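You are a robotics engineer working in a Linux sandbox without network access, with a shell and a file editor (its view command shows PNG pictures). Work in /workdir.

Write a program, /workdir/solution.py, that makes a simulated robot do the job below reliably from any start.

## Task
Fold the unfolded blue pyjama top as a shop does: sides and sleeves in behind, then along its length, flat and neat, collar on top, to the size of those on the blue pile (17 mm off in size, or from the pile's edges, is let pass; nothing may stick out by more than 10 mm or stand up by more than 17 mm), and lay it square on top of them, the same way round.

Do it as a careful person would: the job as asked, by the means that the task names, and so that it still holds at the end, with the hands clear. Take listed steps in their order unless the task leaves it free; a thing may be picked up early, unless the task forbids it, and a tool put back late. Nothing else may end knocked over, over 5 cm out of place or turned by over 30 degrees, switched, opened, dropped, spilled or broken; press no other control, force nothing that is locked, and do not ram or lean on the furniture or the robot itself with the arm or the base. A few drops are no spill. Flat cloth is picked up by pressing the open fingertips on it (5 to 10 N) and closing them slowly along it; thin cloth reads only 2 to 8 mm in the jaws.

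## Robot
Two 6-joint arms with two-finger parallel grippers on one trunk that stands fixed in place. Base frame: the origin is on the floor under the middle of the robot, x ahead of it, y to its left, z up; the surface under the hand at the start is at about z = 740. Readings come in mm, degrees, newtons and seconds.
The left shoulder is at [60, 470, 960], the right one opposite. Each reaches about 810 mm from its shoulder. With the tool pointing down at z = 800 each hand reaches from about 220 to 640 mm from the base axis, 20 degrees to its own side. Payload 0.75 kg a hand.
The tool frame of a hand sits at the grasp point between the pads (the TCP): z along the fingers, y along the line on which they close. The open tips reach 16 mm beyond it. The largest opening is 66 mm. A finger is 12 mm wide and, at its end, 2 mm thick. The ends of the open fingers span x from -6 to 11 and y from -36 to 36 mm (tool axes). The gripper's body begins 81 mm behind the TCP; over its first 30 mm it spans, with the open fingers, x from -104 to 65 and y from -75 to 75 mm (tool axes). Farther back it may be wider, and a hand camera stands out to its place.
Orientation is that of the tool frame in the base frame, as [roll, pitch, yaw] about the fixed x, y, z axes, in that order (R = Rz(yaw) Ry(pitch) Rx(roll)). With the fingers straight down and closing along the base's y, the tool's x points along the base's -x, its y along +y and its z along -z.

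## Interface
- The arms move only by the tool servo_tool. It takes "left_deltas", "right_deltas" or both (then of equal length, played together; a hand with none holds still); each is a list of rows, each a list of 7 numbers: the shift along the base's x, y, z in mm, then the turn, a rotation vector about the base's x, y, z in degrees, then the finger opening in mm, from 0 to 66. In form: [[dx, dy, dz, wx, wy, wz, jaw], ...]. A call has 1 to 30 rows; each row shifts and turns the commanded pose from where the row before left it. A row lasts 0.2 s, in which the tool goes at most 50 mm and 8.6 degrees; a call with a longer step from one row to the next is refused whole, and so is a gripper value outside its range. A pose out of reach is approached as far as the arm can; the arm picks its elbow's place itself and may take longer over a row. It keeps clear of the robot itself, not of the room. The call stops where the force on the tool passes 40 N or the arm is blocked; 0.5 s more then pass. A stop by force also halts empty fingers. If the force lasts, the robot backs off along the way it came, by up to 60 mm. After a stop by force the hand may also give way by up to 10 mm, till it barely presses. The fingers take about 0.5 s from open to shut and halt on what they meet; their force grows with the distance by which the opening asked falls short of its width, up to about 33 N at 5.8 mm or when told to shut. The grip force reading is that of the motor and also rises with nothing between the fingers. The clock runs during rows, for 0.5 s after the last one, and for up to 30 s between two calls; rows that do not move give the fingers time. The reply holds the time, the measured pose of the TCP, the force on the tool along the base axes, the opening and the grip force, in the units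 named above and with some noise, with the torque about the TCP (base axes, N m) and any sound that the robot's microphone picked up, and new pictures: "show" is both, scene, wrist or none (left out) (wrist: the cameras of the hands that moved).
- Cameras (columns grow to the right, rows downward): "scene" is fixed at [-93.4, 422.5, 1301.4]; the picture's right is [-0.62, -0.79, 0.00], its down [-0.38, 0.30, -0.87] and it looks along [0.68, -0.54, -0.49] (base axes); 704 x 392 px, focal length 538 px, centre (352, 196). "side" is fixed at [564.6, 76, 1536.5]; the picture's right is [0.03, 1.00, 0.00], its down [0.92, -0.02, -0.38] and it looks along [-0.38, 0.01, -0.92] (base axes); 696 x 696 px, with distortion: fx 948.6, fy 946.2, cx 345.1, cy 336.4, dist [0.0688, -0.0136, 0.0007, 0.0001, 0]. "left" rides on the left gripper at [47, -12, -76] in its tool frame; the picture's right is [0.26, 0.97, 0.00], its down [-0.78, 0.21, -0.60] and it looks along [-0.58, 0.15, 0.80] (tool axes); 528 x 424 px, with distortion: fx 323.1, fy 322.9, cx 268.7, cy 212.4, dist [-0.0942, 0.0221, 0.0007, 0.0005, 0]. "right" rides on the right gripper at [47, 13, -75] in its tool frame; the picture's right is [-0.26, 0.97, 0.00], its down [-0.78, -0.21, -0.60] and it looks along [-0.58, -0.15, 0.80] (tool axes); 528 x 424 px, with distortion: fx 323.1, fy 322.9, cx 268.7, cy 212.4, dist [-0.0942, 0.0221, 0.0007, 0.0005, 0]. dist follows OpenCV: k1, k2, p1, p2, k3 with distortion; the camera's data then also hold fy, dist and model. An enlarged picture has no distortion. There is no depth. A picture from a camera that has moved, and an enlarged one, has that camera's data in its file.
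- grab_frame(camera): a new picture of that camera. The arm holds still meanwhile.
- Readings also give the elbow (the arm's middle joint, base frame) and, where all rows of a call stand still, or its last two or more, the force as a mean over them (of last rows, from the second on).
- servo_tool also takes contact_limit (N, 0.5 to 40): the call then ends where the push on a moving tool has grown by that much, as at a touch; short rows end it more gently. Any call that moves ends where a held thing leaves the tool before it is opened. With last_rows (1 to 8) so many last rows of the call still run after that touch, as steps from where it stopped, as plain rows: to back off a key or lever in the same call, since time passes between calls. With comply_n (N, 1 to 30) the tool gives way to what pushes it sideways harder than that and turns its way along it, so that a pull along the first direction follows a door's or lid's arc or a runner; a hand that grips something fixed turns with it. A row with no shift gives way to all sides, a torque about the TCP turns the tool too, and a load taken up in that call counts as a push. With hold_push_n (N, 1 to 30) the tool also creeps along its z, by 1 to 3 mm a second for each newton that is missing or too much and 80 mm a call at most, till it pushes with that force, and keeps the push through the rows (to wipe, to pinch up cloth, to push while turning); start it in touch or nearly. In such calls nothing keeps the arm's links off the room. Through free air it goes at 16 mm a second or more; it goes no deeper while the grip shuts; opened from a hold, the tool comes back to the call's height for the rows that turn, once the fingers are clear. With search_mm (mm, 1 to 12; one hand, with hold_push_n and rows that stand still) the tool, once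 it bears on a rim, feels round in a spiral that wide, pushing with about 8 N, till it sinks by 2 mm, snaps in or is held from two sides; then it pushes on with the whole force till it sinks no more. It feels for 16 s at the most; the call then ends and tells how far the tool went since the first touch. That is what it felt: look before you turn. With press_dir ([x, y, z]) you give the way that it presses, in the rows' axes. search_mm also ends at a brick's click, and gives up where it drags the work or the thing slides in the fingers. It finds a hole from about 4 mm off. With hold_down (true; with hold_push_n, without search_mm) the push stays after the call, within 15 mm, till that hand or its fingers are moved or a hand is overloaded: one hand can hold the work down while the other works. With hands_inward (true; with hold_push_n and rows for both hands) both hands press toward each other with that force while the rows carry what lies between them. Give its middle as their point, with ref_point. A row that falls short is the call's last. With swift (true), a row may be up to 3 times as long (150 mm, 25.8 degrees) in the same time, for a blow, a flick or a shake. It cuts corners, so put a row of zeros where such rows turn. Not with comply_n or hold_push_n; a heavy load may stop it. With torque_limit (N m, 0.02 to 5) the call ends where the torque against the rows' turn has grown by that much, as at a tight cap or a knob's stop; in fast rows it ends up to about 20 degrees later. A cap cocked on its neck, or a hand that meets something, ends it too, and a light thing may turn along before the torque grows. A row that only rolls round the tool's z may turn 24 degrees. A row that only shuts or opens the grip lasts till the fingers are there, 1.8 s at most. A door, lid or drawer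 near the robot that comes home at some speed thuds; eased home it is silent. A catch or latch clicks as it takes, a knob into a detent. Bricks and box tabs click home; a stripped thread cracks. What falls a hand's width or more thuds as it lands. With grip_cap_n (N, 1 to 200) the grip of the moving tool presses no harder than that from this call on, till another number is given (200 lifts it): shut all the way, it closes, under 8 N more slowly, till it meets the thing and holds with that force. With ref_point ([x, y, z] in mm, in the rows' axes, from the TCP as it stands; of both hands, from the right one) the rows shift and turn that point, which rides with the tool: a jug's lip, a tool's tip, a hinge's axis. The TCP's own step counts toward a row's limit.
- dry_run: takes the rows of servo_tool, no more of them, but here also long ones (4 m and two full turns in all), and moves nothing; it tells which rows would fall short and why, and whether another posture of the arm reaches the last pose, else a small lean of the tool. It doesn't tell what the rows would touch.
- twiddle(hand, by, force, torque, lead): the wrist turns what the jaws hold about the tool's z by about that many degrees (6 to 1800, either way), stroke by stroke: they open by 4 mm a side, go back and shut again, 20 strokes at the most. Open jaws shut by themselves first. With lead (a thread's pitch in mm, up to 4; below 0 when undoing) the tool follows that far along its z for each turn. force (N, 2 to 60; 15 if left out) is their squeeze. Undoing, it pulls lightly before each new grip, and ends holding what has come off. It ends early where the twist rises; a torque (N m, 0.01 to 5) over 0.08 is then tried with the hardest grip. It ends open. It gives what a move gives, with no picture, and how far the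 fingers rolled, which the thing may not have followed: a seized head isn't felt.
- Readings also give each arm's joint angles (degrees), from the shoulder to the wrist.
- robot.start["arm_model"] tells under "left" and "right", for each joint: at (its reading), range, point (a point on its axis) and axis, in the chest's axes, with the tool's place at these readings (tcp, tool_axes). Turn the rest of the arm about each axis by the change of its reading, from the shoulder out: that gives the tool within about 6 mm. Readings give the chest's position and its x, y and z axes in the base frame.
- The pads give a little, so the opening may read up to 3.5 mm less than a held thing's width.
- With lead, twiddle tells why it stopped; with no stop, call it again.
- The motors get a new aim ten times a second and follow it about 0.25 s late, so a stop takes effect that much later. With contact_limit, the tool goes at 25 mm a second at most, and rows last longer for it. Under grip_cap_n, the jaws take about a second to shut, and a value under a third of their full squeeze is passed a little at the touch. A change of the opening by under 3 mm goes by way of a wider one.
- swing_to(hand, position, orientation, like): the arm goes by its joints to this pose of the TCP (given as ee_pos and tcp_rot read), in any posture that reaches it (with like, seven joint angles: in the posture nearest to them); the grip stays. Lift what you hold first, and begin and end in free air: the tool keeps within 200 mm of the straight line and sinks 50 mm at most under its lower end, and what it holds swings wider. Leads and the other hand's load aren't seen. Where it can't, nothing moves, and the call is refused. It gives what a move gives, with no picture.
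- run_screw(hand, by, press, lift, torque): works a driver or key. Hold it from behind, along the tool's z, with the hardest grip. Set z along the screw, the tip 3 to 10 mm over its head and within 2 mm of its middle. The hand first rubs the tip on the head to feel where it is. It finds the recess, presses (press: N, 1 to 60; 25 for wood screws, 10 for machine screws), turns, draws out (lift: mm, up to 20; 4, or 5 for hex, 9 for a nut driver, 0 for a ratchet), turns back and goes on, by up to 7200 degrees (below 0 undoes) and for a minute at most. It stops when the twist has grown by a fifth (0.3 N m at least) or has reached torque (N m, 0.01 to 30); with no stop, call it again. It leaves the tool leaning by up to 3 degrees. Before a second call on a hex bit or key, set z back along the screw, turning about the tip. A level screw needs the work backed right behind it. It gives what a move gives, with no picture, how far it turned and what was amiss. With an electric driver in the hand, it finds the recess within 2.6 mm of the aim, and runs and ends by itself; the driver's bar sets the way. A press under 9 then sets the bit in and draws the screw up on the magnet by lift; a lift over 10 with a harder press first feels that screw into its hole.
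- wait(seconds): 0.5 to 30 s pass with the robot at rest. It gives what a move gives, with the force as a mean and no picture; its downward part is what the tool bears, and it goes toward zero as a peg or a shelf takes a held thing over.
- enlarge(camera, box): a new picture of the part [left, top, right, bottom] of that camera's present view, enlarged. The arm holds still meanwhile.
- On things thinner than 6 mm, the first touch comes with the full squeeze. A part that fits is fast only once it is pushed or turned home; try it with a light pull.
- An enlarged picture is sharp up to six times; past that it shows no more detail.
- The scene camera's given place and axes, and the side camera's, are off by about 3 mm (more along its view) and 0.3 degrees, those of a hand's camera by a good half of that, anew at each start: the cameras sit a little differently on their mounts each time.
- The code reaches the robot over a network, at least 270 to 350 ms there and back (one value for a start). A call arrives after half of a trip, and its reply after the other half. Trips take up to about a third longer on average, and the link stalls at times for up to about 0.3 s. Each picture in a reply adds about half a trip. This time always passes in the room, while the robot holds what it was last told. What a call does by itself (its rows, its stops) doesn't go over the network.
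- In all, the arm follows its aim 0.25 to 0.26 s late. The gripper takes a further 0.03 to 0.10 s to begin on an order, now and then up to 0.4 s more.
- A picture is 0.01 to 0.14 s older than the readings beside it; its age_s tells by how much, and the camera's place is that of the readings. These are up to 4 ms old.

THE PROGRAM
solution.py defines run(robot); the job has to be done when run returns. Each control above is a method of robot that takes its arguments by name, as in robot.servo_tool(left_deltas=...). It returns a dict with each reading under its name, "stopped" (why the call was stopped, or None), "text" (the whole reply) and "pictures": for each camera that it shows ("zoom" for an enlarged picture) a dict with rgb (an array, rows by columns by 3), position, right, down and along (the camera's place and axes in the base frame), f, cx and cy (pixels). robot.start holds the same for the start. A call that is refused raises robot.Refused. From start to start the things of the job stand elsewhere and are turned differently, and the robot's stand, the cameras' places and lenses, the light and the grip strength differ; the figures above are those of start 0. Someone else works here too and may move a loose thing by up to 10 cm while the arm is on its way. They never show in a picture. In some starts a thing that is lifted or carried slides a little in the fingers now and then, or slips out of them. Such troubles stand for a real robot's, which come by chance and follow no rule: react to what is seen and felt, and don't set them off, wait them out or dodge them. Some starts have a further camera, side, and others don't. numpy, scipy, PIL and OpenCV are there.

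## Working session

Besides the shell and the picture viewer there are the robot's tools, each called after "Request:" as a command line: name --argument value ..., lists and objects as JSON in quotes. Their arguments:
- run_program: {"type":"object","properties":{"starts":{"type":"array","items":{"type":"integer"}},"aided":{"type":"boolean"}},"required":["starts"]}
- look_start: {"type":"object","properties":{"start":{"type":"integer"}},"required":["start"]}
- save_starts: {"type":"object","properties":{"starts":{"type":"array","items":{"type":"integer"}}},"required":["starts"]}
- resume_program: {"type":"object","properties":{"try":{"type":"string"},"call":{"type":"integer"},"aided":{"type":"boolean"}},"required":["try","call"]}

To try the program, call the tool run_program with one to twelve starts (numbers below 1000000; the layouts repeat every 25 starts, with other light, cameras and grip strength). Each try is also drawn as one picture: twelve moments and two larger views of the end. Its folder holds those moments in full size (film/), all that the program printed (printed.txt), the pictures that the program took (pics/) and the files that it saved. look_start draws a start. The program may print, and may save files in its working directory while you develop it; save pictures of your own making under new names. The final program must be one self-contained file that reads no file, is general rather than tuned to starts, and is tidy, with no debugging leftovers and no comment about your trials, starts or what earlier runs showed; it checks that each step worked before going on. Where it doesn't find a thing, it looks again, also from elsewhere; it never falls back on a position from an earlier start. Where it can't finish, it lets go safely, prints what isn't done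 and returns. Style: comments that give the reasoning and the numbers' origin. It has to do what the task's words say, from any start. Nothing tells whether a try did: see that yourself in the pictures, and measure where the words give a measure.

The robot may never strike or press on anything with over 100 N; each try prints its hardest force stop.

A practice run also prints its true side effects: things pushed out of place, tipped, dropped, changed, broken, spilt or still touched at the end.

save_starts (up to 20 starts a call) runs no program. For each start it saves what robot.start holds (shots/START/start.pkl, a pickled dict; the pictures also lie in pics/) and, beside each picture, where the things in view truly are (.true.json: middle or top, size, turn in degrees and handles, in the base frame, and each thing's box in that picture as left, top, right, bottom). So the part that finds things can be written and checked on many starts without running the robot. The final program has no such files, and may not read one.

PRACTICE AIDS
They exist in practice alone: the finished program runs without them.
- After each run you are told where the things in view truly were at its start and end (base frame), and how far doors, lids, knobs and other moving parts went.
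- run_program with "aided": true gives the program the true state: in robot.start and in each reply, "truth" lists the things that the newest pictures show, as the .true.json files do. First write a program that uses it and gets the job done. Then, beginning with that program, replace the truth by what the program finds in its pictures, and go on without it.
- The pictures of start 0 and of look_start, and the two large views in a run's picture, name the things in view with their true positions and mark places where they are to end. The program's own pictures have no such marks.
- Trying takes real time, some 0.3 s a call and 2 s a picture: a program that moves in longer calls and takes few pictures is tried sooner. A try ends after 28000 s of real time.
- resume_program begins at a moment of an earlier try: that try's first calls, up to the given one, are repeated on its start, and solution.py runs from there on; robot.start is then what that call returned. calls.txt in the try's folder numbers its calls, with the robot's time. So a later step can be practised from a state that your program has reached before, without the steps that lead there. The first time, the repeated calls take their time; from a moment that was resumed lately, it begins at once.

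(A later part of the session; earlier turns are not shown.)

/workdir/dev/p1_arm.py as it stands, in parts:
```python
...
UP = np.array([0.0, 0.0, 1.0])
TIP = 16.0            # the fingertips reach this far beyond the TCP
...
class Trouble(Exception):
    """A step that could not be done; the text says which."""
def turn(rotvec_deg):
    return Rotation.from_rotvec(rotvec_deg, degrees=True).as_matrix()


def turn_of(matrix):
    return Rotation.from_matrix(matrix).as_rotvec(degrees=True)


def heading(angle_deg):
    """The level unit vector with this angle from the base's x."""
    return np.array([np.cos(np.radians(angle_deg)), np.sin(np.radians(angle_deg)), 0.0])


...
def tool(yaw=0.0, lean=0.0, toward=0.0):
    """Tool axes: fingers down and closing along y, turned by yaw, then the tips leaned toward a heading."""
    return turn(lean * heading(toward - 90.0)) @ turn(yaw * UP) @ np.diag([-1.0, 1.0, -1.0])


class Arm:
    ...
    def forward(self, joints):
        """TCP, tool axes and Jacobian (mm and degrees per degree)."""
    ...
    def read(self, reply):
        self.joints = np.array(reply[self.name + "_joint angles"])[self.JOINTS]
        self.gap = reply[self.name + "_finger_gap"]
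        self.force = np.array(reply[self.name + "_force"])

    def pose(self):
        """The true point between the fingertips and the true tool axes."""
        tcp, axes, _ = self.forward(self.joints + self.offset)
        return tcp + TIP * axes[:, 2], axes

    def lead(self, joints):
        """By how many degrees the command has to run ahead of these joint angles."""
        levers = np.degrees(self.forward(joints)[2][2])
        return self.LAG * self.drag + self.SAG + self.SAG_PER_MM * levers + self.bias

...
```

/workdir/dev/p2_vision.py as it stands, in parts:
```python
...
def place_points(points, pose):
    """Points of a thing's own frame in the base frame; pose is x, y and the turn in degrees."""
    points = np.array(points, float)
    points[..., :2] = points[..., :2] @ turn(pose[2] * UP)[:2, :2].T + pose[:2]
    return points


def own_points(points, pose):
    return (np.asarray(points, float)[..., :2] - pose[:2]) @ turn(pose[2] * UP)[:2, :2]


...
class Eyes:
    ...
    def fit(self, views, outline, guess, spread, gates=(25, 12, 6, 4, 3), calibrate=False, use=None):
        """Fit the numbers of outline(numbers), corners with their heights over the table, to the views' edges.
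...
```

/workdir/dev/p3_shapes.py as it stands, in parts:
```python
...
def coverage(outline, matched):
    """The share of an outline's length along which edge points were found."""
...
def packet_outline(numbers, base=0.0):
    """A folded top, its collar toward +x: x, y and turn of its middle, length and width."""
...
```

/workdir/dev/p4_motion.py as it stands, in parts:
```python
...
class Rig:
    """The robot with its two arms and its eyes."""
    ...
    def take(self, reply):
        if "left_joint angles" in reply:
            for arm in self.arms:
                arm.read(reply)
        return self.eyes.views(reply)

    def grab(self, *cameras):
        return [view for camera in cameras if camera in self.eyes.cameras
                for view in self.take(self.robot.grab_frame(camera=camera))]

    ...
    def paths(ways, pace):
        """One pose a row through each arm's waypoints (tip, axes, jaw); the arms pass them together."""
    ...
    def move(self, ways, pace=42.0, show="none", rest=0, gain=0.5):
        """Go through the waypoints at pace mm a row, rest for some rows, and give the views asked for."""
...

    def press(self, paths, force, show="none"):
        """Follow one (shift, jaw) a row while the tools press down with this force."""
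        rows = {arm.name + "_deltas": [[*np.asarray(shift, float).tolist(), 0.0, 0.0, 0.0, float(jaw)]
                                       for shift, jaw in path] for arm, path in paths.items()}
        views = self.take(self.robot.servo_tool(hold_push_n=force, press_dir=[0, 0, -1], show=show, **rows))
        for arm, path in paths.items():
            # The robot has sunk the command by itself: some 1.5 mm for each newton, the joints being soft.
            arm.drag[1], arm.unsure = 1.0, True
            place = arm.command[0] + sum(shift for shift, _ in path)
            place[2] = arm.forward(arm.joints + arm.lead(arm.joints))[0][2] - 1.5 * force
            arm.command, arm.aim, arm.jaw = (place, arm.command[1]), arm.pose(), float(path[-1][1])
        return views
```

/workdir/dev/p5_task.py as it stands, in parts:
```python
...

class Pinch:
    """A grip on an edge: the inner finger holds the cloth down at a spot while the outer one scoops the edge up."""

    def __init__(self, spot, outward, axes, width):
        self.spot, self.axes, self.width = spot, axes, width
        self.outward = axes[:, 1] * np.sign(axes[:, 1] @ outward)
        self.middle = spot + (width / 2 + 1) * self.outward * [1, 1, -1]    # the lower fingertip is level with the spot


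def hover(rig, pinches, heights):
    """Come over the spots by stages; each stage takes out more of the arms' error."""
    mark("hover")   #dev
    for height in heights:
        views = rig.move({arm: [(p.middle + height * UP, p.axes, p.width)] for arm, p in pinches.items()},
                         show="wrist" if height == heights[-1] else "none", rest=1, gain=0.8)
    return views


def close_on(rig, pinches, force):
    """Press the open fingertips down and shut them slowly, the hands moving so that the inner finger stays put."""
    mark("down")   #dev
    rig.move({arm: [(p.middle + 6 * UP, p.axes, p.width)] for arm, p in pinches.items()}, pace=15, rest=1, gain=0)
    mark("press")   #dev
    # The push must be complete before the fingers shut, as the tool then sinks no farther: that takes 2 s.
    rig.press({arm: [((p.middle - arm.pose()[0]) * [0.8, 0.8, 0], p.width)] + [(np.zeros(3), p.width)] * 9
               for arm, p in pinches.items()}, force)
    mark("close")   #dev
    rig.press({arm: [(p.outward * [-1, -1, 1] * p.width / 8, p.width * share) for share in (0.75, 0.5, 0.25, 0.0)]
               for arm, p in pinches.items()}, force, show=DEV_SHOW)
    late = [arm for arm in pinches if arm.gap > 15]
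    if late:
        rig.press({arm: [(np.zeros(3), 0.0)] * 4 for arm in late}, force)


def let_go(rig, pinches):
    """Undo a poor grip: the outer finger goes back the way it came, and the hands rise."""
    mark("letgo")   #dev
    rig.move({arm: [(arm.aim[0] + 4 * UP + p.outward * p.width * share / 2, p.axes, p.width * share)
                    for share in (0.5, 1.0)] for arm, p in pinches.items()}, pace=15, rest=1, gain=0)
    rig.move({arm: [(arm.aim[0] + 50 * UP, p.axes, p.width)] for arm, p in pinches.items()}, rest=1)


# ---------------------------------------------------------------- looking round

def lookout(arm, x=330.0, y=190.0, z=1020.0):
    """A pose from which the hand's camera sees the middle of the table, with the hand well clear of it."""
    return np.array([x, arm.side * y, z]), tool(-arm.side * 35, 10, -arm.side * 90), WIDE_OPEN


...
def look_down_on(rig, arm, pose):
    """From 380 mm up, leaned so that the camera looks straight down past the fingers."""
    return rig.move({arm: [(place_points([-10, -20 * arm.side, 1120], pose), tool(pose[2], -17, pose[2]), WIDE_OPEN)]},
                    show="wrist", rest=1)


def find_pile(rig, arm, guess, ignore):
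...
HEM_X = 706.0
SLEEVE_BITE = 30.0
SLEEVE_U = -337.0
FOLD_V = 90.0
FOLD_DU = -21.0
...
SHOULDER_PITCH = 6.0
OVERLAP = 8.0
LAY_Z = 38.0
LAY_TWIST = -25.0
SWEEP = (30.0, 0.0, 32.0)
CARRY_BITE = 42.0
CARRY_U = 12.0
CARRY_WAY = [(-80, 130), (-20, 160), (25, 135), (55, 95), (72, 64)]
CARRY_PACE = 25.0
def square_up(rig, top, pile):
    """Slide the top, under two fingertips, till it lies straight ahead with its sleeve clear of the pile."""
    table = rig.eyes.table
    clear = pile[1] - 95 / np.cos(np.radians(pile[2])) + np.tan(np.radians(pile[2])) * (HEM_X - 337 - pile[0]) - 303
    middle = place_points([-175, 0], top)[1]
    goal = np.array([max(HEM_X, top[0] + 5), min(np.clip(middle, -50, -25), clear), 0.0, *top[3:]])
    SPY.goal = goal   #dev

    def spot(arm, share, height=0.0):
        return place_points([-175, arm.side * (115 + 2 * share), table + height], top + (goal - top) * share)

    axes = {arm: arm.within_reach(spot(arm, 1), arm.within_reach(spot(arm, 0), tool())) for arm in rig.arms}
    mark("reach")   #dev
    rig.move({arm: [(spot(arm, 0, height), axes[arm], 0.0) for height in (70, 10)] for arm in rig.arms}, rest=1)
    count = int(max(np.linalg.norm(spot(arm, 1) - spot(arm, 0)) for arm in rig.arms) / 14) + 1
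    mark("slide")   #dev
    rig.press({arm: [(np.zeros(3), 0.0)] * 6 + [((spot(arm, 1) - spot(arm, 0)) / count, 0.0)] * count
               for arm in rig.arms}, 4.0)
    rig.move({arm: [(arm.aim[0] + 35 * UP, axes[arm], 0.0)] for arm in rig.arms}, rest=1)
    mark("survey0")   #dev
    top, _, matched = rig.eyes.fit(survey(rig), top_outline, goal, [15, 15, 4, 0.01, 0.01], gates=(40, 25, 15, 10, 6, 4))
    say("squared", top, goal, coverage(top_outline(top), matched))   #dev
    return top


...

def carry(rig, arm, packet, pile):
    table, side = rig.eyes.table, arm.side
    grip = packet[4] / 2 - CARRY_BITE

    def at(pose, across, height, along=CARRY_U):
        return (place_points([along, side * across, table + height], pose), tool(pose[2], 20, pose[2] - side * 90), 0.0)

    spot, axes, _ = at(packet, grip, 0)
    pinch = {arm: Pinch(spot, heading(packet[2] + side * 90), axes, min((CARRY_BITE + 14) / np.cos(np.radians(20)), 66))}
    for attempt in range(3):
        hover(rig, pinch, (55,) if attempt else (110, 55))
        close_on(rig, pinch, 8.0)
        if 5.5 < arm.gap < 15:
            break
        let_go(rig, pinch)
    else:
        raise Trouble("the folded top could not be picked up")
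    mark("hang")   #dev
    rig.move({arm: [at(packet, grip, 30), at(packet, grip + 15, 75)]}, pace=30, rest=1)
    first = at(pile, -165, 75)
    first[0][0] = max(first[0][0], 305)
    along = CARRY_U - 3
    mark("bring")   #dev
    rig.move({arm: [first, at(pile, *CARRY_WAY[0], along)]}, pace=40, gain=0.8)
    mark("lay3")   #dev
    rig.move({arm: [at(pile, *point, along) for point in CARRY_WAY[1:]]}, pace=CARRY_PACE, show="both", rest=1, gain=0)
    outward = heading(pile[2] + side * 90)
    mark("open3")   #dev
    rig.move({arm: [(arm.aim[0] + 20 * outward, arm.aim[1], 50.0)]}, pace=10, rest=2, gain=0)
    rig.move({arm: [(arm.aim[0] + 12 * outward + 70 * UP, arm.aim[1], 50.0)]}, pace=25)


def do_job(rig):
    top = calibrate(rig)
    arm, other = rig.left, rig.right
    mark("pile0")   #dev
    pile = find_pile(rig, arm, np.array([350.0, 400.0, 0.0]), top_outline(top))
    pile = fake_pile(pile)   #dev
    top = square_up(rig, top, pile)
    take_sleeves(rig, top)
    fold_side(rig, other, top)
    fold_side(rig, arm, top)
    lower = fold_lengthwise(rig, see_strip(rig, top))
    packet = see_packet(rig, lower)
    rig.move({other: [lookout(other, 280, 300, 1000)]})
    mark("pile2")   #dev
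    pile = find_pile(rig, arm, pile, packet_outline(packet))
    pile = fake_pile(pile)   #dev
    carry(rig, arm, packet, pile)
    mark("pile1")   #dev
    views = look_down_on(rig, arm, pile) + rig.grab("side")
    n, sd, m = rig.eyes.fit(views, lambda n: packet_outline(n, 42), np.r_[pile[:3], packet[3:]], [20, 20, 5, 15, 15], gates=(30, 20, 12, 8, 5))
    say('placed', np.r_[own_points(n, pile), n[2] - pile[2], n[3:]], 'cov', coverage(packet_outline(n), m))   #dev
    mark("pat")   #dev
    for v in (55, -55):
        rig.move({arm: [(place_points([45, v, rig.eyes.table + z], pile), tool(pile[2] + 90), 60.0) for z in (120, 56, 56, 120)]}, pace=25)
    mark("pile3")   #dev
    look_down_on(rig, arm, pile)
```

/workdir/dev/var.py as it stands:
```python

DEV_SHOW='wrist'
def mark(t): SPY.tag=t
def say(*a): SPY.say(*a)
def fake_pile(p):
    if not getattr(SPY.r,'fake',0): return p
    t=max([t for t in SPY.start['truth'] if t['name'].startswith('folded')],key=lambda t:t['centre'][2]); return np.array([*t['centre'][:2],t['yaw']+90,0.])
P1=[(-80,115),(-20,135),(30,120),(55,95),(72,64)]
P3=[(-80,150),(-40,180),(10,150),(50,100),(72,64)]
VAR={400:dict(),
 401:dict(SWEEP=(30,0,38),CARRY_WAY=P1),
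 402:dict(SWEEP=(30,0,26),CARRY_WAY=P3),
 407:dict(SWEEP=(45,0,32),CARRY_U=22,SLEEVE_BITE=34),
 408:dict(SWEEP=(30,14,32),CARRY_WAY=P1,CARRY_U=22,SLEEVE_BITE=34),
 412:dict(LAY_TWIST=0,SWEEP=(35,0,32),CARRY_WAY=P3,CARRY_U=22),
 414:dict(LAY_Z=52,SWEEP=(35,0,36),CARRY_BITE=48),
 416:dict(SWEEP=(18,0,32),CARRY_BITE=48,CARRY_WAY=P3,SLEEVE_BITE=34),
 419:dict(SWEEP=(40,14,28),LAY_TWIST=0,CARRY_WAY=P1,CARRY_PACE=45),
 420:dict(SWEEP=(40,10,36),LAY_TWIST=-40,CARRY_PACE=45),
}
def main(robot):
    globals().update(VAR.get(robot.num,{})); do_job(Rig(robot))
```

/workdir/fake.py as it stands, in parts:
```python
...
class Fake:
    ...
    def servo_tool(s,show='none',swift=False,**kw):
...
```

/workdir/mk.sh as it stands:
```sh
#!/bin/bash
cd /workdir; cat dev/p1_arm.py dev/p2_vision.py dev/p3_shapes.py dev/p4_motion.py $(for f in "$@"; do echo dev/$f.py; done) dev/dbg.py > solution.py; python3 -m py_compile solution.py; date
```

```bash
cd /workdir; python3 - <<'E'
import re
p='dev/p4_motion.py'; s=open(p).read()
a=s.index('    def press(')
s=s[:a]+'''    def press(self, paths, force, show="none"):
        """Follow paths of (tip, axes, jaw), one pose a row, while the tools press down with this force.

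        Only the steps from each path's first pose on count, so the hands go on from where they are.
        """
        rows = {}
        for arm, path in paths.items():
            tcps = [tip - TIP * axes[:, 2] for tip, axes, _ in path]
            rows[arm.name + "_deltas"] = [[*(tcps[k] - tcps[k - 1]).tolist(), *turn_of(path[k][1] @ path[k - 1][1].T).tolist(),
                                           float(path[k][2])] for k in range(1, len(path))]
            arm.command = (arm.command[0] + tcps[-1] - tcps[0], path[-1][1] @ path[0][1].T @ arm.command[1])
        views = self.take(self.robot.servo_tool(hold_push_n=force, press_dir=[0, 0, -1], show=show, **rows))
        for arm, path in paths.items():
            # The robot has sunk the command by itself: some 1.5 mm for each newton, the joints being soft.
            arm.drag[1], arm.unsure = 1.0, True
            arm.command[0][2] = arm.forward(arm.joints + arm.lead(arm.joints))[0][2] - 1.5 * force
            arm.aim, arm.jaw = arm.pose(), float(path[-1][2])
        return views
'''
open(p,'w').write(s)
p='dev/p5_task.py'; s=open(p).read()
a=s.index('class Pinch'); b=s.index('# ---------------------------------------------------------------- looking round')
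s=s[:a]+'''class Pinch:
    """A grip on an edge: the inner finger holds the cloth down at a spot while the outer one scoops the edge up."""

    def __init__(self, spot, outward, axes, width, more_lean=0.0):
        self.spot, self.outward, self.axes, self.width, self.more_lean = spot, outward, axes, width, more_lean

    def at(self, shut=0.0, height=0.0):
        """The hand's (tip, axes, jaw), this share of the way shut, with the lower fingertip this high over the spot."""
        axes = turn(shut * self.more_lean * np.cross(UP, self.outward)) @ self.axes
        jaw, across = self.width * (1 - shut), axes[:, 1] * np.sign(axes[:, 1] @ self.outward)
        return self.spot + (jaw / 2 + 1) * across * [1, 1, -1] + height * UP, axes, jaw


def hover(rig, pinches, heights):
    """Come over the spots by stages; each stage takes out more of the arms' error."""
    mark("hover")   #dev
    for height in heights:
        views = rig.move({arm: [pinch.at(0, height)] for arm, pinch in pinches.items()},
                         show="wrist" if height == heights[-1] else "none", rest=1, gain=0.8)
    return views


def close_on(rig, pinches, force, steps=4):
    """Press the open fingertips down and shut them slowly, the hands moving so that the inner finger stays put."""
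    mark("down")   #dev
    rig.move({arm: [pinch.at(0, 6)] for arm, pinch in pinches.items()}, pace=15, rest=1, gain=0)
    mark("press")   #dev
    # The push must be complete before the fingers shut, as the tool then sinks no farther: that takes 2 s.
    misses = {arm: (arm.pose()[0] - pinch.at()[0]) * [0.8, 0.8, 0] for arm, pinch in pinches.items()}
    rig.press({arm: [(pinch.at()[0] + misses[arm], pinch.axes, pinch.width)] + [pinch.at()] * 10
               for arm, pinch in pinches.items()}, force)
    mark("close")   #dev
    rig.press({arm: [pinch.at(shut) for shut in np.linspace(0, 1, steps + 1)] for arm, pinch in pinches.items()}, force,
              show=DEV_SHOW)
    late = [arm for arm in pinches if arm.gap > 15]
    if late:
        rig.press({arm: [pinches[arm].at(1)] * 5 for arm in late}, force)


def let_go(rig, pinches):
    """Undo a poor grip: the outer finger goes back the way it came, and the hands rise."""
    mark("letgo")   #dev
    rig.move({arm: [pinch.at(0.5, 5), pinch.at(0, 5)] for arm, pinch in pinches.items()}, pace=15, rest=1, gain=0)
    rig.move({arm: [pinch.at(0, 55)] for arm, pinch in pinches.items()}, rest=1)


'''+s[b:]
s=s.replace('''    rig.press({arm: [(np.zeros(3), 0.0)] * 6 + [((spot(arm, 1) - spot(arm, 0)) / count, 0.0)] * count
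               for arm in rig.arms}, 4.0)''','''    rig.press({arm: [(spot(arm, share), axes[arm], 0.0) for share in np.r_[np.zeros(6), np.linspace(0, 1, count + 1)]]
               for arm in rig.arms}, 4.0)''')
s=s.replace('SLEEVE_BITE = 30.0','SLEEVE_BITE = 26.0').replace('FOLD_V = 90.0','FOLD_V = 91.0').replace('OVERLAP = 8.0','OVERLAP = 4.0').replace('SWEEP = (30.0, 0.0, 32.0)','SWEEP = (25.0, 0.0, 35.0)')
s=s.replace('CARRY_WAY = [(-80, 130), (-20, 160), (25, 135), (55, 95), (72, 64)]','''CARRY_WAY = [(-80, 115), (-20, 135), (30, 120), (53, 95), (68, 64)]
CARRY_BACK = 15.0
CARRY_LEAN = (14.0, 20.0, 22.0)
CARRY_YAW = 0.0
SMOOTH = 0''')
a=s.index('def carry('); b=s.index('def do_job')
s=s[:a]+'''def carry(rig, arm, packet, pile):
    table, side = rig.eyes.table, arm.side
    grip = packet[4] / 2 - CARRY_BITE

    def at(pose, across, height, along=CARRY_U, lean=CARRY_LEAN[2], yaw=0.0):
        return (place_points([along, side * across, table + height], pose),
                tool(pose[2] + yaw, lean, pose[2] + yaw - side * 90), 0.0)

    spot, axes, _ = at(packet, grip, 0, lean=CARRY_LEAN[0])
    pinch = {arm: Pinch(spot, heading(packet[2] + side * 90), axes,
                        min((CARRY_BITE + 16) / np.cos(np.radians(CARRY_LEAN[0])), 66), CARRY_LEAN[1])}
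    for attempt in range(3):
        hover(rig, pinch, (55,) if attempt else (110, 55))
        close_on(rig, pinch, 8.0, 6)
        if 5.5 < arm.gap < 18:
            break
        let_go(rig, pinch)
    else:
        raise Trouble("the folded top could not be picked up")
    mark("hang")   #dev
    rig.move({arm: [at(packet, grip, 30, lean=30), at(packet, grip, 75)]}, pace=30, rest=1, show="both")
    rig.grab("side")   #dev
    along = CARRY_U - 3 - CARRY_BACK
    first = at(pile, -165, 75, along, yaw=CARRY_YAW)
    first[0][0] = max(first[0][0], 305)
    mark("bring")   #dev
    rig.move({arm: [first, at(pile, *CARRY_WAY[0], along, yaw=CARRY_YAW)]}, pace=40, gain=0.8)
    side_view(rig, pile, 800, "s_bring", 1)   #dev
    mark("lay3")   #dev
    rig.move({arm: [at(pile, *point, along + CARRY_BACK * share, yaw=CARRY_YAW * (1 - share))
                    for point, share in zip(CARRY_WAY[1:], (0, 0.3, 0.7, 1))]}, pace=CARRY_PACE, show="wrist", rest=1, gain=0)
    rig.grab("right")   #dev
    outward = heading(pile[2] + side * 90)
    mark("open3")   #dev
    rig.move({arm: [(arm.aim[0] + 20 * outward, arm.aim[1], 50.0)]}, pace=10, rest=2, gain=0, show=DEV_SHOW)
    if SMOOTH:
        rig.move({arm: [(arm.aim[0] + SMOOTH * UP, arm.aim[1], 50.0), (arm.aim[0] + SMOOTH * UP + 40 * outward, arm.aim[1], 50.0)]}, pace=12, gain=0)
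    rig.move({arm: [(arm.aim[0] + 12 * outward + 70 * UP, arm.aim[1], 50.0)]}, pace=25)


'''+s[b:]
a=s.index('    rig.move({other: [lookout(other, 280, 300, 1000)]})')
s=s[:a]+'''    rig.move({other: [lookout(other, 280, 300, 1000)]})
    mark("pile2")   #dev
    pile = find_pile(rig, arm, pile, packet_outline(packet))
    pile = fake_pile(pile)   #dev
    side_view(rig, packet, 775, "s_table", 1)   #dev
    carry(rig, arm, packet, pile)
    mark("pile1")   #dev
    views = look_down_on(rig, arm, pile) + rig.grab("side")
    n, sd, m = rig.eyes.fit(views, lambda n: packet_outline(n, 42), np.r_[pile[:3], packet[3:]], [20, 20, 5, 15, 15], gates=(30, 20, 12, 8, 5))
    say('placed', np.r_[own_points(n, pile), n[2] - pile[2], n[3:]], 'cov', coverage(packet_outline(n), m))   #dev
    side_view(rig, pile, 800, "s_pile", 2)   #dev
    mark("s_back")   #dev
    rig.move({arm: [(place_points([-60, 10, 930], pile), tool(pile[2], 0), 66.0)]}, show="wrist", rest=1)   #dev
'''
open(p,'w').write(s)
p='dev/var.py'; s=open(p).read()
a=s.index('P1=')
s=s[:a]+'''def side_view(rig,pose,z,tag,n):
    mark(tag)
    for yaw in (85,115)[:n]:
        rig.move({rig.right:[(np.r_[pose[:2],z]-300*heading(yaw),tool(yaw,40,yaw),66.)]},show='wrist',rest=1)
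LOW=[(-80,105),(-20,112),(30,100),(53,82),(68,62)]
VAR={500:dict(),
 501:dict(CARRY_BACK=25),
 502:dict(CARRY_U=0,CARRY_BACK=5),
 507:dict(CARRY_WAY=LOW),
 508:dict(CARRY_BITE=32),
 510:dict(CARRY_LEAN=(14,28,25),SMOOTH=8),
 512:dict(CARRY_BITE=50,CARRY_LEAN=(10,24,22)),
 514:dict(CARRY_YAW=-8,CARRY_BACK=5),
 516:dict(CARRY_WAY=LOW,CARRY_BITE=32,CARRY_U=5),
 519:dict(CARRY_LEAN=(22,14,22),CARRY_PACE=45),
 520:dict(CARRY_U=22,CARRY_BACK=25,SMOOTH=8),
 523:dict(CARRY_U=-8,CARRY_BACK=0,CARRY_WAY=LOW),
}
def main(robot):
    globals().update(VAR.get(robot.num,{})); do_job(Rig(robot))
'''
open(p,'w').write(s)
E
./mk.sh p5_task var; for s in 500 501 510 523 512; do python3 fake.py $s | head -8; tail -3 /tmp/fake_start$s/log.txt | cut -c1-200; done; grep -E "press|close|hang" /tmp/fake_start500/log.txt | cut -c1-150
```

```text
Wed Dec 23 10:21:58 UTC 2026
plan unreachable s_pile right [426.6 192.3 800. ] 12
plan unreachable s_pile right [441.9 195.  800. ] 72
plan unreachable s_pile right [457.2 197.7 800. ] 160
plan unreachable s_pile right [472.5 200.4 800. ] 230
plan unreachable s_pile right [487.8 203.1 800. ] 190
plan unreachable s_pile right [487.8 203.1 800. ] 190
#57 113.8s rt4 side_view s_pile | r [334.9 176.1 800. ] e=[0. 0. 0.] F=[ 0.3 -0.2 -0.7] gap=66.0
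#58 116.8s rt4 side_view s_pile | r [ 467.8  183.7 1021.4] e=[-20.  -19.4 221.4] F=[ 0.3 -0.2 -0.7] gap=66.0
#59 118.8s rt4 do_job s_back | l [300.3 478.7 930. ] e=[ 0.  0. -0.] F=[0.6 0.1 0.2] gap=66.0
#57 113.0s rt4 side_view s_pile | r [301.8  98.2 800. ] e=[-0.  0.  0.] F=[ 0.2  0.2 -1.3] gap=66.0
#58 115.2s rt4 side_view s_pile | r [454.8 125.1 800. ] e=[-0. -0. -0.] F=[ 0.2  0.2 -1.3] gap=66.0
#59 117.2s rt4 do_job s_back | l [268.9 382.7 930. ] e=[ 0. -0. -0.] F=[-0.5  0.8  0.1] gap=66.0
#58 114.6s rt4 side_view s_pile | r [316.8  83.2 800. ] e=[-0.  0. -0.] F=[-0.3  1.1  0. ] gap=66.0
#59 116.8s rt4 side_view s_pile | r [469.8 110.1 800. ] e=[-0.  0.  0.] F=[-0.3  1.1  0. ] gap=66.0
#60 118.8s rt4 do_job s_back | l [282.8 390.9 930. ] e=[ 0. -0. -0.] F=[ 0.3 -0.6 -0.3] gap=66.0
#57 112.0s rt4 side_view s_pile | r [328.8  50.2 800. ] e=[-0.  0.  0.] F=[-0.3  0.2 -0.3] gap=66.0
#58 114.2s rt4 side_view s_pile | r [481.8  77.1 800. ] e=[ 0. -0. -0.] F=[-0.3  0.2 -0.3] gap=66.0
#59 116.2s rt4 do_job s_back | l [294.6 355.8 930. ] e=[ 0. -0. -0.] F=[ 0.3 -0.3  0.2] gap=66.0
plan unreachable s_pile right [438.5 171.4 800. ] 61
plan unreachable s_pile right [453.8 174.1 800. ] 132
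plan unreachable s_pile right [453.8 174.1 800. ] 130
unreachable s_pile right [460.3 159.8 921.3] 2.8601660325051443 [  47.    70.    37.2  109.7   46.9 -167.2]
#57 113.4s rt4 side_view s_pile | r [300.8 147.1 800. ] e=[-0. -0.  0.] F=[-0.3  0.6  0.5] gap=66.0
#58 116.4s rt4 side_view s_pile | r [457.6 178.2 931.2] e=[  3.8   4.1 131.2] F=[-0.3  0.6  0.5] gap=66.0
#59 118.4s rt4 do_job s_back | l [271.6 471.2 930. ] e=[ 0.  0. -0.] F=[-0.3 -0.2  0.5] gap=66.0
#12 25.2s rt1 close_on down | l [368.5 227.9 748. ] e=[-0.  0.  0.] F=[0.6 0.1 0.2] gap=40.0 | r [ 374.4 -277.8  748. ] e=[-0. -0.  0.] F=[ 0.3 -0.2 -
#13 28.0s rt1 close_on press | l [368.5 227.9 748. ] e=[-0.  0.  0.] F=[0.6 0.1 0.2] gap=40.0 | r [ 374.4 -277.8  748. ] e=[-0. -0.  0.] F=[ 0.3 -0.2 
#14 29.6s rt1 close_on close | l [368.3 207.9 748. ] e=[ -0.1 -20.    0. ] F=[0.6 0.1 0.2] gap=6 | r [ 374.6 -257.6  748.1] e=[ 0.2 20.1  0.1] F=[ 0.3
#27 56.8s rt2 close_on down | l [279.9  57.9 750.2] e=[-0. -0. -0.] F=[0.6 0.1 0.2] gap=41.0 | r [ 282.7 -113.2  750.2] e=[ 0.  0. -0.] F=[ 0.3 -0.2 -
#28 59.6s rt2 close_on press | l [279.9  57.9 750.2] e=[-0. -0. -0.] F=[0.6 0.1 0.2] gap=41.0 | r [ 282.7 -113.2  750.2] e=[ 0.  0. -0.] F=[ 0.3 -0.2 
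#29 61.2s rt2 close_on close | l [299.7  52.8 748.1] e=[19.8 -5.  -2.1] F=[0.6 0.1 0.2] gap=6 | r [ 302.7 -108.4  748.2] e=[20.   4.7 -2. ] F=[ 0.3 -0
#44 91.2s rt3 close_on down | l [464.3  55.8 755.4] e=[ 0. -0. -0.] F=[0.6 0.1 0.2] gap=59.77559050229409
#45 94.0s rt3 close_on press | l [464.3  55.8 755.4] e=[ 0. -0. -0.] F=[0.6 0.1 0.2] gap=59.77559050229409
#46 96.0s rt3 close_on close | l [464.7  26.7 748.6] e=[  0.3 -29.1  -6.9] F=[0.6 0.1 0.2] gap=6
#47 97.6s rt3 carry hang | l [464.8  25.9 829. ] e=[-0.  0. 12.] F=[0.6 0.1 0.2] gap=6
```

```bash
cd /workdir; sed -i 's/for yaw in (85,115)/for yaw in (80,105)/; s/np.r_\[pose\[:2\],z\]-300\*heading(yaw)/np.r_[pose[:2],z]-max(300,pose[1]-90)*heading(yaw)/' dev/var.py; ./mk.sh p5_task var; for s in 500 501 502 507 508 510 512 514 516 519 520 523; do python3 fake.py $s | head -3; grep -c Traceback /tmp/fake_start$s/log.txt; done
```

```text
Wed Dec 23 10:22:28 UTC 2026
0
0
0
0
0
0
0
0
0
0
0
0
```

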